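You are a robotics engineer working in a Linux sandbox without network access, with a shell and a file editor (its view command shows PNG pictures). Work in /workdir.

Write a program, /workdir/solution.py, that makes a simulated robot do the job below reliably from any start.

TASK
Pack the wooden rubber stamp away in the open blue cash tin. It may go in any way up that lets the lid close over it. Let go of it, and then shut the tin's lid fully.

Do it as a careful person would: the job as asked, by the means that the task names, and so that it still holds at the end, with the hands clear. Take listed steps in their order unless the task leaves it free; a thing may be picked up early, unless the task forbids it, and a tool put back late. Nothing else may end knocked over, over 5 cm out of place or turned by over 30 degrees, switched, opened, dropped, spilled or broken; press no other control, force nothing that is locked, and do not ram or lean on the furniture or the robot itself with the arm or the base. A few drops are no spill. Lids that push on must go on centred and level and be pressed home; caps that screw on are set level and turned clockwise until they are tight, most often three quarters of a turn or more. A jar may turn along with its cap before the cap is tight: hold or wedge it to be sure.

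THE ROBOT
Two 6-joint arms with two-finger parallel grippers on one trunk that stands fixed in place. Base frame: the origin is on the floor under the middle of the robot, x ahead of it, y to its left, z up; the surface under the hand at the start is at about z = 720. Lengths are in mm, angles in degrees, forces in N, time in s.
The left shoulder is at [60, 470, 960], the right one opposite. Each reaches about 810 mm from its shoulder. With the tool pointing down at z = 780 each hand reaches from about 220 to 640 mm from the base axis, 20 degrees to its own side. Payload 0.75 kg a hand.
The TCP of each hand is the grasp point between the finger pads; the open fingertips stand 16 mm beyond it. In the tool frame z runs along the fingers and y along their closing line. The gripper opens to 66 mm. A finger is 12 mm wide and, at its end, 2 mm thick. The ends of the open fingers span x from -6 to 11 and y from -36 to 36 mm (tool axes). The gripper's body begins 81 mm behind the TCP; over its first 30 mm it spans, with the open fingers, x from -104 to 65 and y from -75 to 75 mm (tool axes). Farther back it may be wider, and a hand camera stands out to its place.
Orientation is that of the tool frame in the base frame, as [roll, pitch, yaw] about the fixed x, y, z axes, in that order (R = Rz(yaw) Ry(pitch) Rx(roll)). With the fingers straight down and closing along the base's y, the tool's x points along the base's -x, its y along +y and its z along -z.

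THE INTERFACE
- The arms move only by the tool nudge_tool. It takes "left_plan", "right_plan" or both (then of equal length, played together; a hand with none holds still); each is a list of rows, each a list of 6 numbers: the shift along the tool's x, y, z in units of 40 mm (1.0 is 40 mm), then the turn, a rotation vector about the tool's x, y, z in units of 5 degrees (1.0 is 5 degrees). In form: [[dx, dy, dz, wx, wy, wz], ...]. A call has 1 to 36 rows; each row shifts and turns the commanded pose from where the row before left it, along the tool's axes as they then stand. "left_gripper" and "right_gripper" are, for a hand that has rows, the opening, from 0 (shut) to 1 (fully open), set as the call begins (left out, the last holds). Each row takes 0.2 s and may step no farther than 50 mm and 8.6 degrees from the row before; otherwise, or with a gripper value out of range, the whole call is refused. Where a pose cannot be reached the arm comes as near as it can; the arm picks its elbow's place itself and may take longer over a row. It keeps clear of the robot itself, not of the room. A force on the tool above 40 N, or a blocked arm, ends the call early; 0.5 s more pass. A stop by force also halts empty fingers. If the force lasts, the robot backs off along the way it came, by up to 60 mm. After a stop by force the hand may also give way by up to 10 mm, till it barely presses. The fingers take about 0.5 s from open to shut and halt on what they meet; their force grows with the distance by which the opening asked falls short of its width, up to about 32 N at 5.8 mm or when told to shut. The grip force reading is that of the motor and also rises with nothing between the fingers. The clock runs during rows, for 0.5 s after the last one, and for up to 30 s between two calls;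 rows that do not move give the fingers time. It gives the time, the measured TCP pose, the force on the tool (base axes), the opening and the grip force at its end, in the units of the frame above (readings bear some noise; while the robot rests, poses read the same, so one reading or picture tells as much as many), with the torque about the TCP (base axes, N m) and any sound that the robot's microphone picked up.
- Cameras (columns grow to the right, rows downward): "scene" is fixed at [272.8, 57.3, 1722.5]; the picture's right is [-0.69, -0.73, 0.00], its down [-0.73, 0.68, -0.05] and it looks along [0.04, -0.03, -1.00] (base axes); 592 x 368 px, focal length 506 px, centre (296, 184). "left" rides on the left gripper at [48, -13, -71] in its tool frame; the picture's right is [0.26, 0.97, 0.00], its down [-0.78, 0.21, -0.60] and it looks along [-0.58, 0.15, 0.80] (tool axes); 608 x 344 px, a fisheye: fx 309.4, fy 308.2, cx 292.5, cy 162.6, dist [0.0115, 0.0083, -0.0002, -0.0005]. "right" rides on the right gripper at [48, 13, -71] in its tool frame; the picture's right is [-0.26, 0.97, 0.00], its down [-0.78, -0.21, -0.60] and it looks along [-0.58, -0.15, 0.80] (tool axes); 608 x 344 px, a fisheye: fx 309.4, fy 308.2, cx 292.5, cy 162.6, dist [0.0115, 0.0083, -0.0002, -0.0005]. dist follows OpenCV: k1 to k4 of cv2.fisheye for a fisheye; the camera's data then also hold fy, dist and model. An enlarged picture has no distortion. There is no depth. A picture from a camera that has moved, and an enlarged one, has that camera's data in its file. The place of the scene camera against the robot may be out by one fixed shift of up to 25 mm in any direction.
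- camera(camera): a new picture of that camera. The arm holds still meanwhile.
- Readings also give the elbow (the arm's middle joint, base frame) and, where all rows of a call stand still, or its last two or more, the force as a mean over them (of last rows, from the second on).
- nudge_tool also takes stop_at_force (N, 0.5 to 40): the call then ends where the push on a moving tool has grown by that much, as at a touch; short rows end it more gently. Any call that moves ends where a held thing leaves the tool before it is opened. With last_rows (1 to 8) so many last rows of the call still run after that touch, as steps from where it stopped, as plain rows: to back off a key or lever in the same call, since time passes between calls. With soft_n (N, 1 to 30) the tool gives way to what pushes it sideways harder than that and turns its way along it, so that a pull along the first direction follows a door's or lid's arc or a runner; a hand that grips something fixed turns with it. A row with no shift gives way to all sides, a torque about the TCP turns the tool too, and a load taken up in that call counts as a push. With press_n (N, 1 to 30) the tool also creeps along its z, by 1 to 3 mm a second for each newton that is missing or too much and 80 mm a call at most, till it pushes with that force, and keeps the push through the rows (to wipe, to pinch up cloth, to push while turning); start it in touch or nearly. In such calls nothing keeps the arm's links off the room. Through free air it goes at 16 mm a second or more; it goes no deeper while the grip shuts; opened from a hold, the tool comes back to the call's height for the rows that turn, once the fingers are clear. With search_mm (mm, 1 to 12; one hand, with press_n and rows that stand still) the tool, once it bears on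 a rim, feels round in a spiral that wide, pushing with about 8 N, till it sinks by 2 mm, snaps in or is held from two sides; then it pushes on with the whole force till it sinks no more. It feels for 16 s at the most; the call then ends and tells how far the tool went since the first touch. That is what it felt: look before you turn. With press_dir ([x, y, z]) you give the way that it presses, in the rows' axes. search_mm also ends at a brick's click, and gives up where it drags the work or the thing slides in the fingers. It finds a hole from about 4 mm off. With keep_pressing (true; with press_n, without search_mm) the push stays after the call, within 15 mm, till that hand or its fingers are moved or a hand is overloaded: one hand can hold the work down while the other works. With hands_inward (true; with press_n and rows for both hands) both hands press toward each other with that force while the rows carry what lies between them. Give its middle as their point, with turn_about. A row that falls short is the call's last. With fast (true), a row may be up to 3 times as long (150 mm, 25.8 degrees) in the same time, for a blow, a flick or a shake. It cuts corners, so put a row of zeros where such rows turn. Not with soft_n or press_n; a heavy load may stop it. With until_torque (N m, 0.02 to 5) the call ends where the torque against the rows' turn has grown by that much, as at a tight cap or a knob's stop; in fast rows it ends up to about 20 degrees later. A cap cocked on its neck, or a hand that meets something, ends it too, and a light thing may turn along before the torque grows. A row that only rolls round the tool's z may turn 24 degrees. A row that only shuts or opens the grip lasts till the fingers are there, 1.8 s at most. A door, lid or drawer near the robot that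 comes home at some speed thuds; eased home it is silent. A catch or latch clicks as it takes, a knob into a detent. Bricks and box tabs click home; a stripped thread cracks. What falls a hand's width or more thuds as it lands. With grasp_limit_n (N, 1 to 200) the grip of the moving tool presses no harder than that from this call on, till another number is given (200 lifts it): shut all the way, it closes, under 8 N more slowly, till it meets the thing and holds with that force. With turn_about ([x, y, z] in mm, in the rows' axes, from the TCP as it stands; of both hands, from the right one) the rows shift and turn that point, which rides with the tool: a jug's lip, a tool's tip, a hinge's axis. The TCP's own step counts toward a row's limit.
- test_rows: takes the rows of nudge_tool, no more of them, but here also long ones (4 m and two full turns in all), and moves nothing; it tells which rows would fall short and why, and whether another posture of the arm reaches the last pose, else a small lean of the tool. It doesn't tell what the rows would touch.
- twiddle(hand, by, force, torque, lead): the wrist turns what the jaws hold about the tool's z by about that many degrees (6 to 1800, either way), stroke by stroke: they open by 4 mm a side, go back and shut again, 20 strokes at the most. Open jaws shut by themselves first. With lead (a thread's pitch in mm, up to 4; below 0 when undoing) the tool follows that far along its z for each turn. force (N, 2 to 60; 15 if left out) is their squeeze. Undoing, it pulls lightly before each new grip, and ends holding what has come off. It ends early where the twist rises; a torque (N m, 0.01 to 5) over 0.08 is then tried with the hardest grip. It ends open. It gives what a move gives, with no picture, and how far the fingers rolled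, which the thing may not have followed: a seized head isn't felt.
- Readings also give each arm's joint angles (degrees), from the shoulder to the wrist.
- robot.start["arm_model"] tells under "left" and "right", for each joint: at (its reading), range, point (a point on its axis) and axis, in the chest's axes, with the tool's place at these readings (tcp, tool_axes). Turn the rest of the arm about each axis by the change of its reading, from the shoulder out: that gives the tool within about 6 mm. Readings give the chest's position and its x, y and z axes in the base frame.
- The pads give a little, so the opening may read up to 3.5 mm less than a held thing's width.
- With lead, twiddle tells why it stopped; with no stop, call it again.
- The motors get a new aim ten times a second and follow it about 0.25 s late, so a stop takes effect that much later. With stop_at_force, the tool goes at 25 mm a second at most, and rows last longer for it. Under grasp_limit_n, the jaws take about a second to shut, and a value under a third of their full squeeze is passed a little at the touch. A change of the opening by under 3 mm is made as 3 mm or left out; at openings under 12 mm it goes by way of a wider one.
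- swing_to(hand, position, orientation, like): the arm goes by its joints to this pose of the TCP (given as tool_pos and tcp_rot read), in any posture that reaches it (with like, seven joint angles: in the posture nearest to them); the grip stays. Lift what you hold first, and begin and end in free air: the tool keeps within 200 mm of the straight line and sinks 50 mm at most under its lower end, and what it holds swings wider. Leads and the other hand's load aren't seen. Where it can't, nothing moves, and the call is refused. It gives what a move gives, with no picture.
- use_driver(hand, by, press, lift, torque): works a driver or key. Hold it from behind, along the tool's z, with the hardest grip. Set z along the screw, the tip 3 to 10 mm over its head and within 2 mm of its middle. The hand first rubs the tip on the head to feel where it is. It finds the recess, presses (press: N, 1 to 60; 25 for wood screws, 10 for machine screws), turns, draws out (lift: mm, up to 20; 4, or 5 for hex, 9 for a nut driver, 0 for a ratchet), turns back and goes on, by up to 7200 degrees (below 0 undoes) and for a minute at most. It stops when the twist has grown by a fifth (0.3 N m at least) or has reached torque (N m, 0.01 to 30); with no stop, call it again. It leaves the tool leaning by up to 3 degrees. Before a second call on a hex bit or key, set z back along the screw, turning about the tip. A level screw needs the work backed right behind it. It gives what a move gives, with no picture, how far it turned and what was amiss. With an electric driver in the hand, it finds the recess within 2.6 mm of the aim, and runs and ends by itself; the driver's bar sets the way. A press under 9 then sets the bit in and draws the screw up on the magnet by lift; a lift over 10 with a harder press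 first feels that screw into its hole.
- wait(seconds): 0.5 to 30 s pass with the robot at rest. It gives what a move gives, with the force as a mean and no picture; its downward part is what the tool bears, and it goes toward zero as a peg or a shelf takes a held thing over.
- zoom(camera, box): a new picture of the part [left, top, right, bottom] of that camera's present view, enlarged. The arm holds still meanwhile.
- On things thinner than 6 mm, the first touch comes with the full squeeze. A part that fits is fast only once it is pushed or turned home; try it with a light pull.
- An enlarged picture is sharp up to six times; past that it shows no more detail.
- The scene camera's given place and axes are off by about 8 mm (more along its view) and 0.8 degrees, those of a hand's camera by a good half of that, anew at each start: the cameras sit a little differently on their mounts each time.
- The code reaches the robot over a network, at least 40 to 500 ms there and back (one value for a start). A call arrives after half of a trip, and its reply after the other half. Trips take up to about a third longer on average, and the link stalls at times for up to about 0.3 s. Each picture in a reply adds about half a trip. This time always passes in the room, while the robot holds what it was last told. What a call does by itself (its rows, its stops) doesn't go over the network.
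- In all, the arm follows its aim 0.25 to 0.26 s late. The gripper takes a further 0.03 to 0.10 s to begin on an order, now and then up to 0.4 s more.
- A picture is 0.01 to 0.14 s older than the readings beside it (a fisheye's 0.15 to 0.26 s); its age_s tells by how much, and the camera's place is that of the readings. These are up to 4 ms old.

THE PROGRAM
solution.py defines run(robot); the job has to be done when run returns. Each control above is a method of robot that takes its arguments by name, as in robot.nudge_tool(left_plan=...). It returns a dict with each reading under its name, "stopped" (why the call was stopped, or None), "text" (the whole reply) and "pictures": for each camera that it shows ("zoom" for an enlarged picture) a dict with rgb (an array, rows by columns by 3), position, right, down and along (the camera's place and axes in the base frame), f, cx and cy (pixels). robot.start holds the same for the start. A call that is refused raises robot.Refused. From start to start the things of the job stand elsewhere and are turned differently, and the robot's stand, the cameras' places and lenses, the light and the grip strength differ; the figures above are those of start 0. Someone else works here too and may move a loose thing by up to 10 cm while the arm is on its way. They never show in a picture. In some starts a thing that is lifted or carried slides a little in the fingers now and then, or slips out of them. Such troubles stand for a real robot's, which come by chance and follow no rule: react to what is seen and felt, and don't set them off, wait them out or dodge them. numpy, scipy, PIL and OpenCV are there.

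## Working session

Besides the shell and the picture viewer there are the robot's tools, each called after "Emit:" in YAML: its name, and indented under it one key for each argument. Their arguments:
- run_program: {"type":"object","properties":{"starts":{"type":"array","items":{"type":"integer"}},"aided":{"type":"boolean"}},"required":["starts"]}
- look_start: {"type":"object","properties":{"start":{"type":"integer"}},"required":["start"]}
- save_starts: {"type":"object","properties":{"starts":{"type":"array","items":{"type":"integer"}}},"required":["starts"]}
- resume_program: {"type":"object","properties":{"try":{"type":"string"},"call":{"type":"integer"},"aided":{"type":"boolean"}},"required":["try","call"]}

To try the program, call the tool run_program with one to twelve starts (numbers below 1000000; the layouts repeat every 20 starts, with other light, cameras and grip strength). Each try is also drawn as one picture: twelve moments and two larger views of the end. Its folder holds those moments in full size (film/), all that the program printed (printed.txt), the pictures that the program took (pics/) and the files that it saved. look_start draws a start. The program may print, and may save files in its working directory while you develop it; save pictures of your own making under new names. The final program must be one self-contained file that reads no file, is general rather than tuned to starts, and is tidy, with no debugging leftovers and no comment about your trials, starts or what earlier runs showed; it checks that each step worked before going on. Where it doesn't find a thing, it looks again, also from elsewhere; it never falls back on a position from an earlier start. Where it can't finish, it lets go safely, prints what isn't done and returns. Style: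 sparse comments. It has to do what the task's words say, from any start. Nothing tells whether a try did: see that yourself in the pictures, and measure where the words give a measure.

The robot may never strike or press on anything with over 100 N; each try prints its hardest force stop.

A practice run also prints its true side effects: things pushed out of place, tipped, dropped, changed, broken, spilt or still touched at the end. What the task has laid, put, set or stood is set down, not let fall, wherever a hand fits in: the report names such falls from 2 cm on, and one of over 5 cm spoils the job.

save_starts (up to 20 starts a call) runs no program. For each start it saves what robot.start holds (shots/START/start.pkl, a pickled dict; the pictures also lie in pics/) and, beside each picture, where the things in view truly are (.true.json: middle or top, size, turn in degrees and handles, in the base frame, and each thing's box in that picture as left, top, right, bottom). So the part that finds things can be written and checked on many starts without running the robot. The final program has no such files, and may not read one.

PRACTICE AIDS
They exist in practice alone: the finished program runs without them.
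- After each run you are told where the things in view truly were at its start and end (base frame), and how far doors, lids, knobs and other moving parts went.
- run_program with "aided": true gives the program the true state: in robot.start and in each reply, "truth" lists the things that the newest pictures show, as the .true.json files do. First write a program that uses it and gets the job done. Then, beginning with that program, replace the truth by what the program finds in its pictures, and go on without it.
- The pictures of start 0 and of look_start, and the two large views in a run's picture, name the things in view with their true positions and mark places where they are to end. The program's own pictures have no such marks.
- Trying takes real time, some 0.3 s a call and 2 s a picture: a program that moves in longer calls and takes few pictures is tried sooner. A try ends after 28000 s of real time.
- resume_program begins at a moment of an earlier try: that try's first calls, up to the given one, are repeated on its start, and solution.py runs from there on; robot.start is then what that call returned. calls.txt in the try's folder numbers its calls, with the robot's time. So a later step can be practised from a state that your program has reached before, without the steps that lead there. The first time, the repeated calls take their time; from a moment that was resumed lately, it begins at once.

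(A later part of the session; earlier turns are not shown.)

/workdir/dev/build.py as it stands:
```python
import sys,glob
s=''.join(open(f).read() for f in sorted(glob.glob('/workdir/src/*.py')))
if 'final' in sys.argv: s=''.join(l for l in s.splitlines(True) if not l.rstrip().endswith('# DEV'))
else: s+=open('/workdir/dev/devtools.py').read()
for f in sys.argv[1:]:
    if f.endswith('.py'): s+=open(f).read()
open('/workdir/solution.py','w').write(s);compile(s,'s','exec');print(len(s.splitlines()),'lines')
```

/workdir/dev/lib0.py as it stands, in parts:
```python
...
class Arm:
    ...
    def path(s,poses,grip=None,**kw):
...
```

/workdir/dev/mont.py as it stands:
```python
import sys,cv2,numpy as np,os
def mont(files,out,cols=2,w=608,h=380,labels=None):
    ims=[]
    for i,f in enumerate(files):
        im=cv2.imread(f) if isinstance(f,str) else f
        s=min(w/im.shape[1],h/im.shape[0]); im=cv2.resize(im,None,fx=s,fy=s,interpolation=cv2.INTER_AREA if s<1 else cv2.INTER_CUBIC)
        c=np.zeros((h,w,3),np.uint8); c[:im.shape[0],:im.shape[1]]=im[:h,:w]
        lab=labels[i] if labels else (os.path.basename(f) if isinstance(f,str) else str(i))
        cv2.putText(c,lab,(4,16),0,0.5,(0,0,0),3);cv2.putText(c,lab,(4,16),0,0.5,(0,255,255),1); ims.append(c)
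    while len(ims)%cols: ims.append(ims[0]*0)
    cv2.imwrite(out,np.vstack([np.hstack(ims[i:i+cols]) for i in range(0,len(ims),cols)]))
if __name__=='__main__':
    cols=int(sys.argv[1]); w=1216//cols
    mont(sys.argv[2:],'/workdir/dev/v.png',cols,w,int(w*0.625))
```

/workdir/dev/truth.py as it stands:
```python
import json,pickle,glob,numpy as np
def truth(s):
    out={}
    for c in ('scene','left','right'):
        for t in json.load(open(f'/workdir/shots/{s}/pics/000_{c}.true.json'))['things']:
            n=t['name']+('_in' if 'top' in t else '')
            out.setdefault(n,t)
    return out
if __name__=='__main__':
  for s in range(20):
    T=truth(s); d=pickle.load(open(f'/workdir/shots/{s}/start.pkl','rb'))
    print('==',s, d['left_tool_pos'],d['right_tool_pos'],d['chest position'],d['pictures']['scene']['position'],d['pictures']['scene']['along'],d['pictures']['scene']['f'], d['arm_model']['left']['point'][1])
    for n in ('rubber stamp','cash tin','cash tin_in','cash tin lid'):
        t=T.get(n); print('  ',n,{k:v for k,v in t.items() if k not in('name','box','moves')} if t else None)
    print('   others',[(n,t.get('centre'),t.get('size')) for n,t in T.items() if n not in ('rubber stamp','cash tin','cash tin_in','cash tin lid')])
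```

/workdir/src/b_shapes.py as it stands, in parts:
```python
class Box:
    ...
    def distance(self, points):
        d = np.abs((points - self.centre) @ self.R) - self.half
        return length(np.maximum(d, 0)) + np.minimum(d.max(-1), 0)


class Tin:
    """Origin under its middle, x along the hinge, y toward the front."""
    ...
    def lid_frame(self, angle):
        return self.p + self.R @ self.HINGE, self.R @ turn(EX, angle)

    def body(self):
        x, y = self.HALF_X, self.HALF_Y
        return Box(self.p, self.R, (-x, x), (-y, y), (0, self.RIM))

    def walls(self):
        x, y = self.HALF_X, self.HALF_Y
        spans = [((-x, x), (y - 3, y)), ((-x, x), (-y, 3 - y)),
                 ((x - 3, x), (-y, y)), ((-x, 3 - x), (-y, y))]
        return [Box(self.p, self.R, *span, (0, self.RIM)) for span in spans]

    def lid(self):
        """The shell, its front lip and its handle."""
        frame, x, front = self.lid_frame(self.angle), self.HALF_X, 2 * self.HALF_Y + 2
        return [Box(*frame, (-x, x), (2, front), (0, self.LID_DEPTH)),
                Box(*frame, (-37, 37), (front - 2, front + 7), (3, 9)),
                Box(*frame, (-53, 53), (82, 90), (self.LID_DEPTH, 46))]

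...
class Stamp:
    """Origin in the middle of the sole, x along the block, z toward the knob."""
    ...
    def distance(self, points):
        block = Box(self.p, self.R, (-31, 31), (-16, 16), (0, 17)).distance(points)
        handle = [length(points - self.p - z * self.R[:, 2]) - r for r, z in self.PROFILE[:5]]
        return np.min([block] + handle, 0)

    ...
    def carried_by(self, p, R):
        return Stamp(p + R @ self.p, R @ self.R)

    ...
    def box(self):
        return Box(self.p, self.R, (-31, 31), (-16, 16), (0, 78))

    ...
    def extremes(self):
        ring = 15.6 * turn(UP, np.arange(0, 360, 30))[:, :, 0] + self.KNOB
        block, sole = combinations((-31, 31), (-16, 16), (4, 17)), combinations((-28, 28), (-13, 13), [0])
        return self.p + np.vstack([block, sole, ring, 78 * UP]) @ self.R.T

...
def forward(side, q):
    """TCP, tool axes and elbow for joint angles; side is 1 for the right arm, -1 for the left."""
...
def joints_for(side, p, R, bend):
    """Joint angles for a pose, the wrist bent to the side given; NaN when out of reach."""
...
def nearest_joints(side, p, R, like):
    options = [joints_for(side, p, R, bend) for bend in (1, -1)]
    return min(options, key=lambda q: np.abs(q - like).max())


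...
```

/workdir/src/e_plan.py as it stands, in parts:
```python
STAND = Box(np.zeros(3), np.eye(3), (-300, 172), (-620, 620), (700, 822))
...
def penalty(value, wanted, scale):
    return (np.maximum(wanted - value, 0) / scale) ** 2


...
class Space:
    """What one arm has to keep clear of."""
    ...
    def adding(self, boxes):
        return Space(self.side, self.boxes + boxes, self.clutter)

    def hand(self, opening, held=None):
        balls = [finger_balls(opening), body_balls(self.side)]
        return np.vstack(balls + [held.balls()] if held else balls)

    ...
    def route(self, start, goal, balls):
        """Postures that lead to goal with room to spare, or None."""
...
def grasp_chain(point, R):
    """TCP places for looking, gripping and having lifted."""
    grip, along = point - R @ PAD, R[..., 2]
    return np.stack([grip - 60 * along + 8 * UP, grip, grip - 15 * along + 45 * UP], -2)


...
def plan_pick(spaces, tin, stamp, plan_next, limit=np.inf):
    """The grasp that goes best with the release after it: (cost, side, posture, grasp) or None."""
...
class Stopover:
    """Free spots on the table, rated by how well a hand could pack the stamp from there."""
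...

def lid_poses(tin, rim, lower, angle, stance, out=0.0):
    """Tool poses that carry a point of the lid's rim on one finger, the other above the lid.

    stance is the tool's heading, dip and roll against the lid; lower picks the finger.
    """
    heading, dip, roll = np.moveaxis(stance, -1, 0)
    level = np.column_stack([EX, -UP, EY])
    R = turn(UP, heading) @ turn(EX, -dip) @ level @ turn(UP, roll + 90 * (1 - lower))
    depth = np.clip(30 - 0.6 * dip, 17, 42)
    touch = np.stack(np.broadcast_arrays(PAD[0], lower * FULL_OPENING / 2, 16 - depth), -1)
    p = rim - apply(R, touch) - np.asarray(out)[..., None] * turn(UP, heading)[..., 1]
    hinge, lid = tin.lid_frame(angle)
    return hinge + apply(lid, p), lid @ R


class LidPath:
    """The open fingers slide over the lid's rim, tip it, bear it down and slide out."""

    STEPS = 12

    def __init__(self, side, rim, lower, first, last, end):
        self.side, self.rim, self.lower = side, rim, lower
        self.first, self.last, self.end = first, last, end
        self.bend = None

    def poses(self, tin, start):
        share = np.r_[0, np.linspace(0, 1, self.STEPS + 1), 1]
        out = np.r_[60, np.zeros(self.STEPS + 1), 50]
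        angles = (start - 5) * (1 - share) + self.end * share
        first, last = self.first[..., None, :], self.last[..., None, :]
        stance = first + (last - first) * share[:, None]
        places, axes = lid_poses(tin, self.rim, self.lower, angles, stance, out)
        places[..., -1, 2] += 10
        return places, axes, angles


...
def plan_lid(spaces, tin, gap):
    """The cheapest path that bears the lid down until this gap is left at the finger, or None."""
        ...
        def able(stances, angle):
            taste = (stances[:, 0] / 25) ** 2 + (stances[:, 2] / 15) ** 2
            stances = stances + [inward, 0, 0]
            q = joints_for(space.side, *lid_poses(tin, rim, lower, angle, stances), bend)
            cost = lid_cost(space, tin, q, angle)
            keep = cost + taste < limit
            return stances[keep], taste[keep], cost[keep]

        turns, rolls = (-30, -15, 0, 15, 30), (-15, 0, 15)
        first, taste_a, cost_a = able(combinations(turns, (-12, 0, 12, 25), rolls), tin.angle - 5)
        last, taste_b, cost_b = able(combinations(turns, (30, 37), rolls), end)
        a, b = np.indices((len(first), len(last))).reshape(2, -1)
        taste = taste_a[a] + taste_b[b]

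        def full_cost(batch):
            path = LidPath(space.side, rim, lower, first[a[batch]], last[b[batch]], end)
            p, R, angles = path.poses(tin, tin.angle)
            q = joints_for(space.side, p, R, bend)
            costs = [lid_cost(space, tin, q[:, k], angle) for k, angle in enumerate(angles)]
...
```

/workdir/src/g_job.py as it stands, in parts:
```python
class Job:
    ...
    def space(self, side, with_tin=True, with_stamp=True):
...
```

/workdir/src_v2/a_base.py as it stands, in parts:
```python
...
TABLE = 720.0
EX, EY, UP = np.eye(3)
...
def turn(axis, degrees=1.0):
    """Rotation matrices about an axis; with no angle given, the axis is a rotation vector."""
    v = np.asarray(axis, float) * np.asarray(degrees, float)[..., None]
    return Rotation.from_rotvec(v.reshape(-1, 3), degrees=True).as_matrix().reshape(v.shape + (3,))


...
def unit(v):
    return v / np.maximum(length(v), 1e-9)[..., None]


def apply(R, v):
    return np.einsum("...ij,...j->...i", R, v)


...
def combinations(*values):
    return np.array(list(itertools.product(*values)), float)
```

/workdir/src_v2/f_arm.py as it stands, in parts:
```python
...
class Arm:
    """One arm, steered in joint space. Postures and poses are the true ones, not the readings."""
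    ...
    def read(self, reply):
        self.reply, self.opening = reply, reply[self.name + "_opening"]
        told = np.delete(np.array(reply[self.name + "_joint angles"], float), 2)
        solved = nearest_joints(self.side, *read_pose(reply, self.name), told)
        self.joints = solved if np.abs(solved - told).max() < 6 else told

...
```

Emit:
run_program:
  starts: [100,101,102,103,104,105,106,107,108,109,110,111]
  aided: true

```text
start 100: the program ran to its end; ended at 122 s after 71 calls; force stops 0; side effects: none; picture: runs/017_start100/film.png
truly, at the start (base frame, mm): rubber stamp middle [307.0, -163.0, 759.0], turned 97.0 degrees; cash tin top [455.0, 37.0, 724.0], turned 170.0 degrees; cash tin lid middle [477.0, 165.0, 854.0], turned to 105.0 degrees (shut 0.0, open 105.0); cash tin middle [455.0, 37.0, 746.0], turned 170.0 degrees; bench scale tare button middle [514.0, 275.0, 739.0], slid to -0.0 (shut 0.0, open 2.0)
truly, at the end (base frame, mm): rubber stamp middle [433.0, 56.0, 740.0], turned -7.0 degrees; cash tin top [456.0, 36.0, 724.0], turned 170.0 degrees; cash tin lid middle [455.0, 33.0, 796.0], turned to -0.0 degrees (shut 0.0, open 105.0)
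truly, parts that move: cash tin lid turns from 0 (shut) to 105 (open) degrees: 105 at the start, -0 to 105 on the way, -0 at the end; bench scale tare button slides from 0 (shut) to 2 (open) mm: -0 at the start, -0 to -0 on the way, -0 at the end; dial turns from 0 (shut) to 355 (open) degrees: 0 at the start, 0 to 0 on the way, 0 at the end
Done: the stamp lies in the tin and the lid is shut.

start 101: the program ran to its end; ended at 115 s after 70 calls; force stops 0; side effects: none; picture: runs/017_start101/film.png
truly, at the start (base frame, mm): rubber stamp middle [381.0, -136.0, 759.0], turned 6.0 degrees; cash tin top [428.0, 64.0, 724.0], turned 142.0 degrees; cash tin lid middle [507.0, 167.0, 854.0], turned to 105.0 degrees (shut 0.0, open 105.0); cash tin middle [428.0, 64.0, 746.0], turned 142.0 degrees; bench scale middle [550.0, 330.0, 729.0], turned -90.0 degrees
truly, at the end (base frame, mm): rubber stamp middle [424.0, 74.0, 740.0], turned -109.0 degrees; cash tin top [428.0, 64.0, 724.0], turned 142.0 degrees; cash tin lid middle [426.0, 62.0, 796.0], turned to -0.0 degrees (shut 0.0, open 105.0)
truly, parts that move: cash tin lid turns from 0 (shut) to 105 (open) degrees: 105 at the start, -0 to 105 on the way, -0 at the end; dial turns from 0 (shut) to 355 (open) degrees: 0 at the start, 0 to 0 on the way, 0 at the end; bench scale tare button slides from 0 (shut) to 2 (open) mm: -0 at the start, -0 to -0 on the way, -0 at the end; desk fan speed dial turns from 0 (shut) to 120 (open) degrees: 0 at the start, 0 to 0 on the way, 0 at the end; thermostat dial turns from 0 (shut) to 180 (open) degrees: 0 at the start, 0 to 0 on the way, 0 at the end; propagator vent slides from 0 (shut) to 45 (open) mm: 0 at the start, 0 to 0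 on the way, 0 at the end
Done: the stamp lies in the tin and the lid is shut.

start 102: the program ran to its end; ended at 170 s after 74 calls; force stops 0; side effects: none; picture: runs/017_start102/film.png
truly, at the start (base frame, mm): rubber stamp middle [487.0, -122.0, 759.0], turned 21.0 degrees; cash tin top [457.0, 58.0, 724.0], turned 1.0 degrees; cash tin lid middle [459.0, -72.0, 854.0], turned to 105.0 degrees (shut 0.0, open 105.0); cash tin middle [457.0, 58.0, 746.0], turned 1.0 degrees; bench scale tare button middle [464.0, 325.0, 739.0], slid to -0.0 (shut 0.0, open 2.0); bench scale middle [550.0, 380.0, 729.0], turned -90.0 degrees; dial middle [590.0, -165.0, 768.0], turned to 0.0 degrees (shut 0.0, open 355.0)
truly, at the end (base frame, mm): cash tin top [457.0, 58.0, 724.0], turned 1.0 degrees; cash tin lid middle [457.0, 61.0, 796.0], turned to -0.0 degrees (shut 0.0, open 105.0); bench scale tare button middle [464.0, 325.0, 739.0], slid to -0.0 (shut 0.0, open 2.0)
truly, parts that move: cash tin lid turns from 0 (shut) to 105 (open) degrees: 105 at the start, -0 to 105 on the way, -0 at the end; bench scale tare button slides from 0 (shut) to 2 (open) mm: -0 at the start, -0 to -0 on the way, -0 at the end; dial turns from 0 (shut) to 355 (open) degrees: 0 at the start, 0 to 0 on the way, 0 at the end; desk fan vanes turns from 0 (shut) to 180 (open) degrees: 0 at the start, 0 to 0 on the way, 0 at the end; thermostat dial turns from 0 (shut) to 180 (open) degrees: 0 at the start, 0 to 0 on the way, 0 at the end; desk fan speed dial turns from 0 (shut) to 120 (open) degrees: 0 at the start, 0 to 0 on the way, 0 at the end
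Done: the stamp lies in the tin and the lid is shut.

start 103: the program ran to its end; ended at 135 s after 73 calls; force stops 0; side effects: none; picture: runs/017_start103/film.png
truly, at the start (base frame, mm): rubber stamp middle [474.0, -155.0, 759.0], turned 172.0 degrees; cash tin top [426.0, 38.0, 724.0], turned -122.0 degrees; cash tin lid middle [315.0, 107.0, 854.0], turned to 105.0 degrees (shut 0.0, open 105.0); cash tin middle [426.0, 38.0, 746.0], turned -122.0 degrees; bench scale tare button middle [464.0, 325.0, 739.0], slid to -0.0 (shut 0.0, open 2.0); bench scale middle [550.0, 380.0, 729.0], turned -90.0 degrees
truly, at the end (base frame, mm): rubber stamp middle [418.0, 33.0, 740.0], turned -17.0 degrees; cash tin top [427.0, 38.0, 724.0], turned -122.0 degrees; cash tin lid middle [430.0, 37.0, 796.0], turned to -0.0 degrees (shut 0.0, open 105.0); bench scale tare button middle [464.0, 325.0, 739.0], slid to -0.0 (shut 0.0, open 2.0)
truly, parts that move: cash tin lid turns from 0 (shut) to 105 (open) degrees: 105 at the start, -0 to 105 on the way, -0 at the end; bench scale tare button slides from 0 (shut) to 2 (open) mm: -0 at the start, -0 to -0 on the way, -0 at the end; dial turns from 0 (shut) to 355 (open) degrees: 0 at the start, 0 to 0 on the way, 0 at the end; desk fan speed dial turns from 0 (shut) to 120 (open) degrees: 0 at the start, 0 to 0 on the way, 0 at the end; desk fan vanes turns from 0 (shut) to 180 (open) degrees: 0 at the start, 0 to 0 on the way, 0 at the end; thermostat dial turns from 0 (shut) to 180 (open) degrees: 0 at the start, 0 to 0 on the way, 0 at the end
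Done: the stamp lies in the tin and the lid is shut.

start 104: the program ran to its end; ended at 148 s after 75 calls; force stops 0; side effects: none; picture: runs/017_start104/film.png
truly, at the start (base frame, mm): rubber stamp middle [323.0, -177.0, 759.0], turned -5.0 degrees; cash tin top [524.0, 87.0, 724.0], turned 30.0 degrees; cash tin lid middle [589.0, -26.0, 854.0], turned to 105.0 degrees (shut 0.0, open 105.0); bench scale tare button middle [464.0, 325.0, 739.0], slid to -0.0 (shut 0.0, open 2.0); cash tin middle [524.0, 87.0, 746.0], turned 30.0 degrees; bench scale middle [550.0, 380.0, 729.0], turned -90.0 degrees
truly, at the end (base frame, mm): rubber stamp middle [483.0, 60.0, 740.0], turned -148.0 degrees; cash tin top [524.0, 88.0, 724.0], turned 29.0 degrees; cash tin lid middle [523.0, 91.0, 796.0], turned to -0.0 degrees (shut 0.0, open 105.0); bench scale tare button middle [464.0, 325.0, 739.0], slid to -0.0 (shut 0.0, open 2.0)
truly, parts that move: cash tin lid turns from 0 (shut) to 105 (open) degrees: 105 at the start, -0 to 105 on the way, -0 at the end; bench scale tare button slides from 0 (shut) to 2 (open) mm: -0 at the start, -0 to -0 on the way, -0 at the end; dial turns from 0 (shut) to 355 (open) degrees: 0 at the start, 0 to 0 on the way, 0 at the end; desk fan vanes turns from 0 (shut) to 180 (open) degrees: 0 at the start, 0 to 0 on the way, 0 at the end; thermostat dial turns from 0 (shut) to 180 (open) degrees: 0 at the start, 0 to 0 on the way, 0 at the end; plant mister trigger turns from 0 (shut) to 20 (open) degrees: -0 at the start, -0 to -0 on the way, -0 at the end; printer power key slides from 0 (shut) to 4 (open) mm: -0 at the start, -0 to -0 on the way, -0 at the end; printer print key slides from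 0 (shut) to 4 (open) mm: -0 at the start, -0 to -0 on the way, -0 at the end
Done: the stamp lies in the tin and the lid is shut.

start 105: the program ran to its end; ended at 185 s after 110 calls; force stops 0; side effects: none; picture: runs/017_start105/film.png
truly, at the start (base frame, mm): rubber stamp middle [513.0, -163.0, 759.0], turned 104.0 degrees; cash tin top [588.0, 151.0, 724.0], turned -177.0 degrees; cash tin lid middle [582.0, 281.0, 854.0], turned to 105.0 degrees (shut 0.0, open 105.0)
truly, at the end (base frame, mm): rubber stamp middle [559.0, 159.0, 740.0], turned -71.0 degrees; cash tin top [590.0, 149.0, 724.0], turned -176.0 degrees; cash tin lid middle [590.0, 146.0, 796.0], turned to -0.0 degrees (shut 0.0, open 105.0)
truly, parts that move: cash tin lid turns from 0 (shut) to 105 (open) degrees: 105 at the start, -0 to 105 on the way, -0 at the end; dial turns from 0 (shut) to 355 (open) degrees: 0 at the start, 0 to 0 on the way, 0 at the end; desk fan vanes turns from 0 (shut) to 180 (open) degrees: 0 at the start, 0 to 0 on the way, 0 at the end; bench scale tare button slides from 0 (shut) to 2 (open) mm: -0 at the start, -0 to -0 on the way, -0 at the end; desk fan speed dial turns from 0 (shut) to 120 (open) degrees: 0 at the start, 0 to 0 on the way, 0 at the end; thermostat dial turns from 0 (shut) to 180 (open) degrees: 0 at the start, 0 to 0 on the way, 0 at the end; plant mister trigger turns from 0 (shut) to 20 (open) degrees: -0 at the start, -0 to -0 on the way, -0 at the end
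Done: the stamp lies in the tin and the lid is shut.

start 106: the program ran to its end; ended at 126 s after 73 calls; force stops 0; side effects: none; picture: runs/017_start106/film.png
truly, at the start (base frame, mm): rubber stamp middle [262.0, -58.0, 759.0], turned 0.0 degrees; cash tin top [409.0, 177.0, 724.0], turned 176.0 degrees; cash tin lid middle [417.0, 307.0, 854.0], turned to 105.0 degrees (shut 0.0, open 105.0); cash tin middle [409.0, 177.0, 746.0], turned 176.0 degrees; dial middle [590.0, -115.0, 768.0], turned to 0.0 degrees (shut 0.0, open 355.0); bench scale tare button middle [464.0, 375.0, 739.0], slid to -0.0 (shut 0.0, open 2.0); ink pad middle [510.0, -240.0, 728.0], turned -90.0 degrees; kitchen timer middle [590.0, -115.0, 737.0], turned -90.0 degrees
truly, at the end (base frame, mm): rubber stamp middle [454.0, 191.0, 740.0], turned -78.0 degrees; cash tin top [409.0, 177.0, 724.0], turned 176.0 degrees; cash tin lid middle [409.0, 174.0, 796.0], turned to -0.0 degrees (shut 0.0, open 105.0); bench scale tare button middle [464.0, 375.0, 739.0], slid to -0.0 (shut 0.0, open 2.0)
truly, parts that move: cash tin lid turns from 0 (shut) to 105 (open) degrees: 105 at the start, -0 to 105 on the way, -0 at the end; dial turns from 0 (shut) to 355 (open) degrees: 0 at the start, 0 to 0 on the way, 0 at the end; bench scale tare button slides from 0 (shut) to 2 (open) mm: -0 at the start, -0 to -0 on the way, -0 at the end; thermostat dial turns from 0 (shut) to 180 (open) degrees: 0 at the start, 0 to 0 on the way, 0 at the end; plant mister trigger turns from 0 (shut) to 20 (open) degrees: -0 at the start, -0 to -0 on the way, -0 at the end
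Done: the stamp lies in the tin and the lid is shut.

start 107: the program ran to its end; ended at 139 s after 74 calls; force stops 0; side effects: none; picture: runs/017_start107/film.png
truly, at the start (base frame, mm): rubber stamp middle [377.0, -159.0, 759.0], turned -111.0 degrees; cash tin top [421.0, 187.0, 724.0], turned -175.0 degrees; cash tin lid middle [409.0, 317.0, 854.0], turned to 105.0 degrees (shut 0.0, open 105.0); bench scale tare button middle [464.0, 375.0, 739.0], slid to -0.0 (shut 0.0, open 2.0); bench scale middle [550.0, 430.0, 729.0], turned -90.0 degrees; cash tin middle [421.0, 187.0, 746.0], turned -175.0 degrees; dial middle [590.0, -115.0, 768.0], turned to 0.0 degrees (shut 0.0, open 355.0); ink pad middle [510.0, -240.0, 728.0], turned -90.0 degrees; kitchen timer middle [590.0, -115.0, 737.0], turned -90.0 degrees; plant mister middle [660.0, 600.0, 832.0], turned -75.0 degrees
truly, at the end (base frame, mm): rubber stamp middle [459.0, 187.0, 740.0], turned 49.0 degrees; cash tin top [420.0, 189.0, 724.0], turned -176.0 degrees; cash tin lid middle [420.0, 186.0, 796.0], turned to -0.0 degrees (shut 0.0, open 105.0); bench scale tare button middle [464.0, 375.0, 739.0], slid to -0.0 (shut 0.0, open 2.0)
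truly, parts that move: cash tin lid turns from 0 (shut) to 105 (open) degrees: 105 at the start, -0 to 105 on the way, -0 at the end; bench scale tare button slides from 0 (shut) to 2 (open) mm: -0 at the start, -0 to -0 on the way, -0 at the end; dial turns from 0 (shut) to 355 (open) degrees: 0 at the start, 0 to 0 on the way, 0 at the end; desk fan vanes turns from 0 (shut) to 180 (open) degrees: 0 at the start, 0 to 0 on the way, 0 at the end; thermostat dial turns from 0 (shut) to 180 (open) degrees: 0 at the start, 0 to 0 on the way, 0 at the end; desk fan speed dial turns from 0 (shut) to 120 (open) degrees: 0 at the start, 0 to 0 on the way, 0 at the end
Done: the stamp lies in the tin and the lid is shut.

start 108: the program ran to its end; ended at 150 s after 77 calls; force stops 0; side effects: none; picture: runs/017_start108/film.png
truly, at the start (base frame, mm): rubber stamp middle [306.0, -205.0, 759.0], turned -119.0 degrees; cash tin top [539.0, -53.0, 724.0], turned -5.0 degrees; cash tin lid middle [527.0, -183.0, 854.0], turned to 105.0 degrees (shut 0.0, open 105.0); dial middle [590.0, -215.0, 768.0], turned to 0.0 degrees (shut 0.0, open 355.0); ink pad middle [510.0, -340.0, 728.0], turned -90.0 degrees; kitchen timer middle [590.0, -215.0, 737.0], turned -90.0 degrees; cash tin middle [539.0, -53.0, 746.0], turned -5.0 degrees; bench scale tare button middle [464.0, 275.0, 739.0], slid to -0.0 (shut 0.0, open 2.0); index card middle [475.0, -495.0, 721.0], turned -83.0 degrees
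truly, at the end (base frame, mm): rubber stamp middle [513.0, -32.0, 740.0], turned 85.0 degrees; cash tin top [540.0, -52.0, 724.0], turned -5.0 degrees; cash tin lid middle [540.0, -49.0, 796.0], turned to -0.0 degrees (shut 0.0, open 105.0)
truly, parts that move: cash tin lid turns from 0 (shut) to 105 (open) degrees: 105 at the start, -0 to 105 on the way, -0 at the end; dial turns from 0 (shut) to 355 (open) degrees: 0 at the start, 0 to 0 on the way, 0 at the end; bench scale tare button slides from 0 (shut) to 2 (open) mm: -0 at the start, -0 to -0 on the way, -0 at the end; desk fan vanes turns from 0 (shut) to 180 (open) degrees: 0 at the start, 0 to 0 on the way, 0 at the end; desk fan speed dial turns from 0 (shut) to 120 (open) degrees: 0 at the start, 0 to 0 on the way, 0 at the end; thermostat dial turns from 0 (shut) to 180 (open) degrees: 0 at the start, 0 to 0 on the way, 0 at the end; printer print key slides from 0 (shut) to 4 (open) mm: -0 at the start, -0 to -0 on the way, -0 at the end; printer power key slides from 0 (shut) to 4 (open) mm: -0 at the start, -0 to -0 on the way, -0 at the end
Done: the stamp lies in the tin and the lid is shut.

start 109: the program ran to its end; ended at 220 s after 100 calls; force stops 0; side effects: none; picture: runs/017_start109/film.png
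truly, at the start (base frame, mm): rubber stamp middle [519.0, -157.0, 759.0], turned -67.0 degrees; cash tin top [551.0, 89.0, 724.0], turned 150.0 degrees; cash tin lid middle [615.0, 202.0, 854.0], turned to 105.0 degrees (shut 0.0, open 105.0); cash tin middle [551.0, 89.0, 746.0], turned 150.0 degrees; bench scale tare button middle [514.0, 325.0, 739.0], slid to -0.0 (shut 0.0, open 2.0); ink pad middle [560.0, -290.0, 728.0], turned -90.0 degrees; dial middle [640.0, -165.0, 768.0], turned to 0.0 degrees (shut 0.0, open 355.0); kitchen timer middle [640.0, -165.0, 737.0], turned -90.0 degrees
truly, at the end (base frame, mm): rubber stamp middle [549.0, 97.0, 740.0], turned -100.0 degrees; cash tin top [552.0, 88.0, 724.0], turned 151.0 degrees; cash tin lid middle [551.0, 85.0, 796.0], turned to -0.0 degrees (shut 0.0, open 105.0)
truly, parts that move: cash tin lid turns from 0 (shut) to 105 (open) degrees: 105 at the start, -0 to 105 on the way, -0 at the end; bench scale tare button slides from 0 (shut) to 2 (open) mm: -0 at the start, -0 to -0 on the way, -0 at the end; dial turns from 0 (shut) to 355 (open) degrees: 0 at the start, 0 to 0 on the way, 0 at the end; desk fan vanes turns from 0 (shut) to 180 (open) degrees: 0 at the start, 0 to 0 on the way, 0 at the end; desk fan speed dial turns from 0 (shut) to 120 (open) degrees: 0 at the start, 0 to 0 on the way, 0 at the end; plant mister trigger turns from 0 (shut) to 20 (open) degrees: -0 at the start, -0 to -0 on the way, -0 at the end; thermostat dial turns from 0 (shut) to 180 (open) degrees: 0 at the start, 0 to 0 on the way, 0 at the end; propagator vent slides from 0 (shut) to 45 (open) mm: 0 at the start, 0 to 0 on the way, 0 at the end
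Done: the stamp lies in the tin and the lid is shut.

start 110: the program ran to its end; ended at 133 s after 77 calls; force stops 0; side effects: none; picture: runs/017_start110/film.png
truly, at the start (base frame, mm): rubber stamp middle [363.0, -125.0, 759.0], turned 19.0 degrees; cash tin top [441.0, 181.0, 724.0], turned -130.0 degrees; cash tin lid middle [341.0, 265.0, 854.0], turned to 105.0 degrees (shut 0.0, open 105.0); bench scale tare button middle [464.0, 375.0, 739.0], slid to -0.0 (shut 0.0, open 2.0); cash tin middle [441.0, 181.0, 746.0], turned -130.0 degrees; bench scale middle [550.0, 430.0, 729.0], turned -90.0 degrees; dial middle [590.0, -115.0, 768.0], turned to 0.0 degrees (shut 0.0, open 355.0); ink pad middle [510.0, -240.0, 728.0], turned -90.0 degrees; kitchen timer middle [590.0, -115.0, 737.0], turned -90.0 degrees
truly, at the end (base frame, mm): rubber stamp middle [449.0, 223.0, 740.0], turned -25.0 degrees; cash tin top [444.0, 182.0, 724.0], turned -129.0 degrees; cash tin lid middle [447.0, 180.0, 796.0], turned to -0.0 degrees (shut 0.0, open 105.0); bench scale tare button middle [464.0, 375.0, 739.0], slid to -0.0 (shut 0.0, open 2.0)
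truly, parts that move: cash tin lid turns from 0 (shut) to 105 (open) degrees: 105 at the start, -0 to 105 on the way, -0 at the end; bench scale tare button slides from 0 (shut) to 2 (open) mm: -0 at the start, -0 to -0 on the way, -0 at the end; dial turns from 0 (shut) to 355 (open) degrees: 0 at the start, 0 to 0 on the way, 0 at the end; thermostat dial turns from 0 (shut) to 180 (open) degrees: 0 at the start, 0 to 0 on the way, 0 at the end
Done: the stamp lies in the tin and the lid is shut.

start 111: the program ran to its end; ended at 138 s after 76 calls; force stops 0; side effects: none; picture: runs/017_start111/film.png
truly, at the start (base frame, mm): rubber stamp middle [329.0, -156.0, 759.0], turned -73.0 degrees; cash tin top [492.0, 74.0, 724.0], turned 151.0 degrees; cash tin lid middle [555.0, 188.0, 854.0], turned to 105.0 degrees (shut 0.0, open 105.0); cash tin middle [492.0, 74.0, 746.0], turned 151.0 degrees; bench scale tare button middle [514.0, 325.0, 739.0], slid to -0.0 (shut 0.0, open 2.0); ink pad middle [560.0, -290.0, 728.0], turned -90.0 degrees; dial middle [640.0, -165.0, 768.0], turned to 0.0 degrees (shut 0.0, open 355.0); kitchen timer middle [640.0, -165.0, 737.0], turned -90.0 degrees
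truly, at the end (base frame, mm): rubber stamp middle [474.0, 96.0, 740.0], turned 153.0 degrees; cash tin lid middle [491.0, 70.0, 796.0], turned to -0.0 degrees (shut 0.0, open 105.0)
truly, parts that move: cash tin lid turns from 0 (shut) to 105 (open) degrees: 105 at the start, -0 to 105 on the way, -0 at the end; bench scale tare button slides from 0 (shut) to 2 (open) mm: -0 at the start, -0 to -0 on the way, -0 at the end; dial turns from 0 (shut) to 355 (open) degrees: 0 at the start, 0 to 0 on the way, 0 at the end; desk fan vanes turns from 0 (shut) to 180 (open) degrees: 0 at the start, 0 to 0 on the way, 0 at the end; thermostat dial turns from 0 (shut) to 180 (open) degrees: 0 at the start, 0 to 0 on the way, 0 at the end; plant mister trigger turns from 0 (shut) to 20 (open) degrees: -0 at the start, -0 to -0 on the way, -0 at the end
Done: the stamp lies in the tin and the lid is shut.
```

```bash
cd /workdir; python3 dev/rep.py runs/017_start* | cut -c1-260; grep TRUTH runs/017_start102/out.txt
```

```text
100 s0.72 pack 2.1R rel2.2 <tilt79 z725> s0.88 lid2.0 6.4° {'thud'} -0.0° -0.0° | refit min 0.8 bad updates []
101 s0.73 pack 1.7L rel1.8 <tilt87 z727> s0.93 lid0.4 5.1° {'thud'} -0.0° -0.0° | refit min 0.85 bad updates []
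102 s0.98 pack 3.8R rel3.7 <tilt79 z725> s0.85 lid0.8 8.0° {'thud'} -0.0° -0.0° | refit min 0.79 bad updates [(0.69, 4.2)]
103 s0.72 pack 1.1R rel1.1 <tilt87 z724> s0.95 lid0.0 6.1° {'thud'} -0.0° -0.0° | refit min 0.81 bad updates []
104 s0.73 pack 3.2L rel1.4 <tilt83 z726> s0.8 lid0.0 4.3° {'thud'} -0.0° -0.0° | refit min 0.81 bad updates [(0.67, 10.8), (0.45, 0.8), (0.91, 25.6)]
105 s0.74 relay 1.6R rel1.6 <tilt3 z720> s0.75 pack 0.9L rel1.0 <tilt82 z724> s0.94 lid0.0 6.8° {'thud'} -0.0° -0.0° | refit min 0.86 bad updates []
106 s0.78 pack 2.2L rel2.1 <tilt78 z723> s0.95 lid1.4 7.7° {'thud'} -0.0° -0.0° | refit min 0.83 bad updates [(0.37, 0.1), (0.37, 0.1)]
107 s0.77 pack 4.6L rel2.7 <tilt79 z727> s0.89 lid3.2 7.9° {'thud'} -0.0° -0.0° | refit min 0.79 bad updates [(0.43, 2.3), (0.43, 2.3)]
108 s0.74 pack 2.2R rel2.2 <tilt79 z723> s0.95 lid0.0 6.6° {'thud'} -0.0° -0.0° | refit min 0.85 bad updates []
109 s0.76 relay 1.7R rel1.6 <tilt8 z720> s0.74 pack 0.9L rel1.2 <tilt87 z726> s0.93 lid0.0 7.4° {'thud'} -0.0° -0.0° | refit min 0.79 bad updates [(0.71, 0.6)]
110 s0.77 pack 1.1L rel0.8 <tilt86 z723> s0.78 lid0.1 5.9° {'thud'} -0.0° -0.0° | refit min 0.89 bad updates [(0.33, 0.1), (0.33, 0.1)]
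111 s0.78 pack 3.6R rel3.8 <tilt81 z726> s0.89 lid0.0 6.2° {'thud'} -0.0° -0.0° | refit min 0.87 bad updates []
TRUTH tin [457.0, 58.0, 724.0] 1.0 105.0 stamp [487.0, -122.0, 759.0] 21.0 0 [720.0, 798.0]
TRUTH tin [457.0, 58.0, 724.0] 1.0 105.0 stamp [430.0, 71.0, 748.0] 90.0 79 [725.0, 772.0]
TRUTH tin [457.0, 58.0, 724.0] 1.0 105.0 stamp [430.0, 72.0, 740.0] 89.0 89 [723.0, 756.0]
TRUTH tin [457.0, 58.0, 724.0] 1.0 8.0 stamp [430.0, 72.0, 740.0] 89.0 89 [723.0, 756.0]
TRUTH tin [457.0, 58.0, 724.0] 1.0 -0.0 stamp [430.0, 72.0, 740.0] 89.0 89 [723.0, 756.0]
TRUTH tin [457.0, 58.0, 724.0] 1.0 -0.0 stamp [430.0, 72.0, 740.0] 89.0 89 [723.0, 756.0]
```

```bash
cd /workdir && cat > dev/feas3.py <<'EOF'
exec(open('/workdir/dev/env.py').read())
seed=int(sys.argv[1]);N=int(sys.argv[2]);rng=np.random.default_rng(seed)
class Fake(Clutter):
    def __init__(s,dx,dy):
        cells=np.moveaxis(np.indices(s.SHAPE),0,-1)*s.CELL+s.CORNER
        t=np.zeros(s.SHAPE,bool)
        for c,h in (((590,-165),(35,35)),((510,-290),(80,60)),((550,380),(105,85))):
            t|=(np.abs(cells-c-[dx,dy])<h).all(-1)
        t|=cells[...,0]>800
        s.tops=TABLE+ndimage.maximum_filter(t*60.,5)
for s in range(N):
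    while 1:
        tin=Tin((rng.uniform(380,640),rng.uniform(-110,240)),rng.uniform(0,360),105)
        st=Stamp(np.r_[rng.uniform(240,600),rng.uniform(-280,20),720],turn(UP,rng.uniform(0,360)))
        if min(b.distance(st.extremes()).min() for b in [tin.body()]+tin.lid())>25: break
    t=time.time();cl=Fake(rng.choice([0,50]),rng.choice([-50,0,50]))
    base=[Space(side,[STAND],cl) for side in(1,-1)];sp=[b.adding(tin.walls()+tin.lid()) for b in base]
    txt=f"{s} tin {tin.p[:2].round()} {tin.yaw:.0f} st {st.p[:2].round()} {np.degrees(np.arctan2(st.R[1,0],st.R[0,0])):.0f}:"
    for hop in range(3):
        pk,plan=plan_pick(sp,tin,st,plan_packing),plan_packing
        if pk is None or pk[0]>8:
            so=Stopover(sp,tin,st);o=plan_pick(sp,tin,st,so.plan,pk[0]-4 if pk else np.inf)
            if o: pk,plan=o,so.plan
        if not pk: txt+=' NOPICK';break
        c,side,q,g=pk;space=sp[side<0]
        r1=space.adding([st.box()]).route(Arm.PARK,q,space.hand(66))
        ql=nearest_joints(side,grasp_chain(g.point,g.R)[2],g.R,q)
        rel=plan(space,tin,g.held,ql);r2=space.route(ql,rel[1][0],space.hand(30,g.held))
        st=g.held.carried_by(*forward(side,rel[1][-1])[:2])
        r3=space.adding([st.box()]).route(rel[1][0],Arm.PARK,space.hand(48))
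        txt+=f" {'pack' if plan is plan_packing else 'relay'} {c:.1f}"+''.join(' NOROUTE%d'%k for k,r in enumerate((r1,r2,r3)) if r is None)
        if plan is plan_packing: break
    for gap in (19,35,60,100,160):
        L=plan_lid(base,tin,gap)
        if L: break
    if L:
        P,A,_=L.poses(tin,105);space=sp[L.side<0];r=space.route(Arm.PARK,joints_for(L.side,P[0],A[0],L.bend),space.hand(66))
    print(txt,(f'| lid {L.cost:.1f}'+(f' GAP{gap}' if gap>19 else '')+(' NOROUTE' if r is None else '') if L else 'NOLID'),f'{time.time()-t:.0f}s',flush=True)
EOF
(timeout 560 python3 dev/feas3.py 0 45 > /tmp/a.txt 2>&1 &  timeout 560 python3 dev/feas3.py 1 45 > /tmp/b.txt 2>&1; wait); cat /tmp/a.txt /tmp/b.txt | wc -l;  cat /tmp/a.txt /tmp/b.txt | grep -E "NO|GAP|Err|relay.*relay|(pack|lid|relay) [0-9][0-9]\."; cat /tmp/a.txt /tmp/b.txt | grep -c relay
```

```text
82
7 tin [596. 165.] 86 st [ 556. -262.] 121: relay 2.2 pack 0.9 NOLID 16s
27 tin [579. 210.] 46 st [ 266. -259.] -47: relay 1.2 pack 1.1 | lid 8.7 GAP35 13s
5 tin [602.  98.] 94 st [ 542. -127.] -176: relay 1.5 pack 1.2 NOLID 14s
31 tin [626.  12.] 272 st [ 264. -230.] 100: NOPICK | lid 2.5 21s
39
```

```bash
cd /workdir && cat > dev/sub.py <<'EOF'
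def sub(f, a, b):
    f='/workdir/src/'+f; s=open(f).read(); assert s.count(a)==1, (f,s.count(a),a); open(f,'w').write(s.replace(a,b))
EOF
python3 - <<'EOF'
exec(open('dev/sub.py').read())
f='e_plan.py'
sub(f,'def lid_poses(tin, rim, lower, angle, stance, out=0.0):','def lid_poses(tin, rim, lower, angle, stance):')
sub(f,'''    p = rim - apply(R, touch) - np.asarray(out)[..., None] * turn(UP, heading)[..., 1]
    hinge, lid = tin.lid_frame(angle)
    return hinge + apply(lid, p), lid @ R
''','''    hinge, lid = tin.lid_frame(angle)
    return hinge + apply(lid, rim - apply(R, touch)), lid @ R
''')
sub(f,'''    STEPS = 12
''','''    STEPS, PLAY = 12, 7.0
''')
sub(f,'''        out = np.r_[60, np.zeros(self.STEPS + 1), 50]
        angles = (start - 5) * (1 - share) + self.end * share
''','''        angles = (start - self.PLAY) * (1 - share) + self.end * share
''')
sub(f,'''        places[..., -1, 2] += 10
''','''        places[..., 0, :] -= 65 * axes[..., 0, :, 2]
        places[..., -1, :] += 15 * UP - 50 * unit(axes[..., -1, :, 2] * [1, 1, 0])
''')
sub(f,'''            taste = (stances[:, 0] / 25) ** 2 + (stances[:, 2] / 15) ** 2
''','''            heading, dip, roll = stances.T
            taste = (heading / 25) ** 2 + penalty(dip, -5, 10) + (roll / 15) ** 2
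''')
sub(f,'''        turns, rolls = (-30, -15, 0, 15, 30), (-15, 0, 15)
        first, taste_a, cost_a = able(combinations(turns, (-12, 0, 12, 25), rolls), tin.angle - 5)
''','''        turns, dips, rolls = (-30, -15, 0, 15, 30), (-36, -24, -12, 0, 12, 25), (-15, 0, 15)
        first, taste_a, cost_a = able(combinations(turns, dips, rolls), tin.angle - LidPath.PLAY)
''')
EOF
cat > dev/feas4.py <<'EOF'
exec(open('/workdir/dev/env.py').read())
class NoClutter:
    def top(s,p): return np.full(p.shape[:-1],TABLE)
base=[Space(side,[STAND],NoClutter()) for side in(1,-1)]
for x in eval(sys.argv[1]):
  for y in (-60,40,180):
    o=[]
    for yaw in range(0,360,30):
        L=plan_lid(base,Tin((x,y),yaw,105),19);o.append(f'{L.cost:4.1f}/{L.first[1]:3.0f}' if L else '   NO   ')
    print(x,y,*o,flush=True)
EOF
(timeout 560 python3 dev/feas4.py 400,540 > /tmp/a.txt 2>&1 &  timeout 560 python3 dev/feas4.py 590,640 > /tmp/b.txt 2>&1; wait); cat /tmp/a.txt /tmp/b.txt; python3 - <<'EOF'
import sys;sys.path.insert(0,'dev')
from truth import truth
print([(T['cash tin']['centre'][:2],T['cash tin']['yaw']) for T in map(truth,range(20))])
EOF
```

```text
Traceback (most recent call last):
  File "/workdir/dev/feas4.py", line 9, in <module>
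    L=plan_lid(base,Tin((x,y),yaw,105),19);o.append(f'{L.cost:4.1f}/{L.first[1]:3.0f}' if L else '   NO   ')
  File "/workdir/src/e_plan.py", line 366, in plan_lid
    limit, k = cheapest(taste + np.maximum(cost_a[a], cost_b[b]), full_cost, limit)
               ~~~~~~~~^^^^^^^^^^^^^^^^^^^^^^^^^^^^^^^^^^^^^^^^^^^^^^^^^^^^^^^^^^^^
  File "/workdir/src/e_plan.py", line 139, in cheapest
    costs = full_cost(batch)
  File "/workdir/src/e_plan.py", line 361, in full_cost
    p, R, angles = path.poses(tin, tin.angle)
                   ~~~~~~~~~~^^^^^^^^^^^^^^^^
  File "/workdir/src/e_plan.py", line 323, in poses
    places, axes = lid_poses(tin, self.rim, self.lower, angles, stance, out)
                                                                        ^^^
NameError: name 'out' is not defined. Did you mean: 'oct'?
Traceback (most recent call last):
  File "/workdir/dev/feas4.py", line 9, in <module>
    L=plan_lid(base,Tin((x,y),yaw,105),19);o.append(f'{L.cost:4.1f}/{L.first[1]:3.0f}' if L else '   NO   ')
  File "/workdir/src/e_plan.py", line 366, in plan_lid
    limit, k = cheapest(taste + np.maximum(cost_a[a], cost_b[b]), full_cost, limit)
               ~~~~~~~~^^^^^^^^^^^^^^^^^^^^^^^^^^^^^^^^^^^^^^^^^^^^^^^^^^^^^^^^^^^^
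  File "/workdir/src/e_plan.py", line 139, in cheapest
    costs = full_cost(batch)
  File "/workdir/src/e_plan.py", line 361, in full_cost
    p, R, angles = path.poses(tin, tin.angle)
                   ~~~~~~~~~~^^^^^^^^^^^^^^^^
  File "/workdir/src/e_plan.py", line 323, in poses
    places, axes = lid_poses(tin, self.rim, self.lower, angles, stance, out)
                                                                        ^^^
NameError: name 'out' is not defined. Did you mean: 'oct'?
[([455.0, 37.0], 170.0), ([428.0, 64.0], 143.0), ([457.0, 58.0], 1.0), ([426.0, 38.0], -122.0), ([524.0, 87.0], 30.0), ([588.0, 151.0], -177.0), ([409.0, 177.0], 176.0), ([421.0, 187.0], -175.0), ([539.0, -53.0], -5.0), ([551.0, 89.0], 150.0), ([441.0, 181.0], -130.0), ([492.0, 74.0], 151.0), ([549.0, -69.0], 45.0), ([538.0, 91.0], 22.0), ([510.0, 166.0], -141.0), ([522.0, 33.0], -178.0), ([453.0, 108.0], -169.0), ([483.0, 150.0], 73.0), ([509.0, 125.0], -163.0), ([524.0, 150.0], 91.0)]
```

```bash
cd /workdir && sed -i 's/angles, stance, out)/angles, stance)/; s/+= 15 \* UP - 50 \* unit/+= 13 * UP - 50 * unit/' src/e_plan.py && (timeout 560 python3 dev/feas4.py 400,540 > /tmp/a.txt 2>&1 &  timeout 560 python3 dev/feas4.py 590,640 > /tmp/b.txt 2>&1; wait); cat /tmp/a.txt /tmp/b.txt
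```

```text
400 -60    NO     1.9/ 25  0.0/  0  0.0/  0  0.0/  0  3.5/-12  1.9/-12  0.4/  0  0.3/  0  0.0/  0  0.0/  0  0.4/  0
400 40  3.4/-12  3.9/-12  0.0/ 12  0.0/  0  0.0/ 12  4.4/ 25 13.9/-36  0.4/  0  0.0/  0  0.0/  0  0.4/  0  0.4/  0
400 180  0.4/  0  1.5/-12  0.4/ 25  0.2/  0  0.4/  0  0.0/ 12  1.6/  0  1.4/  0  0.3/ 12  0.0/  0  0.3/ 12  0.0/  0
540 -60  0.0/  0  0.0/  0  0.0/  0  4.3/-24  0.0/  0  0.0/ 12  0.8/-12  0.0/  0  0.0/  0  0.0/ 25  0.0/ 12  0.0/  0
540 40  0.8/  0  0.0/  0  0.0/  0  4.5/-24  0.0/ 12  0.0/  0  0.0/  0  0.0/  0  0.0/  0  0.0/  0  0.0/  0  0.0/ 12
540 180  0.0/  0  4.2/  0  0.9/  0  3.5/-12  0.0/ 12  0.0/  0  0.2/  0  0.3/  0  2.1/  0  0.0/ 12  0.5/-12  0.0/  0
590 -60  0.0/  0  0.0/  0  0.0/  0 11.6/-36  0.2/  0  0.1/  0  1.3/-12  0.0/ 25  0.0/  0  0.7/  0  0.1/  0  0.2/  0
590 40  1.9/ 25  0.0/  0  0.1/  0 12.4/-36  0.0/  0  0.0/  0  0.0/ 12  0.0/  0  0.0/ 12  0.8/  0  0.0/  0  0.0/ 12
590 180  0.0/  0  6.7/-24  3.5/-12 10.4/-36  0.0/  0  0.0/  0  0.0/  0  0.2/ 12  4.5/ 25  0.4/ 12  0.0/  0  0.0/  0
640 -60  0.1/  0  0.0/ 12  0.5/-12    NO     1.4/-12  1.2/  0  3.7/-12  0.0/  0  0.0/  0  2.9/ 25  0.9/  0  0.6/  0
640 40  4.4/ 12  1.0/  0  1.0/-12    NO     0.5/-12  0.1/  0  0.4/ 12  0.2/  0  0.2/  0  3.4/ 25  0.0/  0  0.0/  0
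640 180  0.0/  0 11.8/-36    NO       NO     0.5/-12  0.0/  0  0.0/  0  0.7/  0    NO     1.8/ 12  0.0/  0  0.0/  0
```

```bash
cd /workdir && cat > dev/t.py <<'EOF'
exec(open('/workdir/dev/env.py').read())
class NoClutter:
    def top(s,p): return np.full(p.shape[:-1],TABLE)
base=[Space(side,[STAND],NoClutter()) for side in(1,-1)]
for x,y,yaw in [(400,-60,0),(400,-20,0),(400,20,180),(400,60,180),(360,40,180),(360,100,170),(340,170,176),(360,60,0),(640,180,240),(640,180,60)]:
    for gap in (19,35,60,100,160):
        L=plan_lid(base,Tin((x,y),yaw,105),gap)
        if L: break
    print(x,y,yaw,gap,L and (round(L.cost,1),L.side,L.rim,L.first,L.last))
EOF
python3 dev/t.py; grep -n "^LID" -B3 runs/016_start17/out.txt | head -5 | cut -c1-100; grep -E " 29[3-7]\.[0-9] s" runs/016_start17/calls.txt
```

```text
400 -60 0 35 (np.float64(1.8), 1, (-125, 140, 0), array([-105.,   12.,    0.]), array([-120.,   37.,    0.]))
400 -20 0 19 (np.float64(11.3), -1, (-95, 170, 0), array([210., -36.,   0.]), array([180.,  37.,   0.]))
400 20 180 19 (np.float64(11.3), 1, (95, 170, 0), array([150., -36.,   0.]), array([180.,  37.,   0.]))
400 60 180 35 (np.float64(1.8), -1, (125, 140, 0), array([105.,  12.,   0.]), array([120.,  37.,   0.]))
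360 40 180 19 (np.float64(11.6), 1, (95, 170, 0), array([150., -36.,   0.]), array([195.,  37.,   0.]))
360 100 170 19 (np.float64(4.5), -1, (65, 170, 0), array([180.,  12.,   0.]), array([150.,  37., -15.]))
340 170 176 19 (np.float64(2.6), -1, (-65, 170, 0), array([180.,  12.,   0.]), array([150.,  37.,   0.]))
360 60 0 19 (np.float64(1.6), -1, (-95, 170, 0), array([195., -12.,   0.]), array([180.,  37.,   0.]))
640 180 240 100 (np.float64(2.5), -1, (125, 140, 0), array([105.,  25.,   0.]), array([60., 37.,  0.]))
640 180 60 160 None
203-STATE tin [485.  147.8] 73.3 104.8 stamp (array([446.9,  78.4, 737.4]), [-1.0, 0.06, 0.01], -93)
204-TRUTH tin [483.0, 150.0, 724.0] 73.0 105.0 stamp [443.0, 80.0, 740.0] -93.0 89 [723.0, 756.0]
205-  cal [  0.2   0.3   0.1  -1.8  -0.2   0.2  -0.5  -0.1  -0.    1.8  -0.9  -0.6  -0.5  -4.8  -8.1
206:LID 1 (-125, 140, 0) [-105.  -12.    0.] [-90.  30.   0.] 1 0.5
164 294.2 s nudge_tool
165 294.4 s zoom
166 294.6 s camera
167 294.8 s zoom
168 295.4 s camera
169 297.5 s nudge_tool
```

```bash
cd /workdir && python3 dev/build.py && sed -i 's/(-36, -24, -12, 0, 12, 25)/(-36,)/' solution.py && grep -n "(-36,)" solution.py
```

```text
1642 lines
970:        turns, dips, rolls = (-30, -15, 0, 15, 30), (-36,), (-15, 0, 15)
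```

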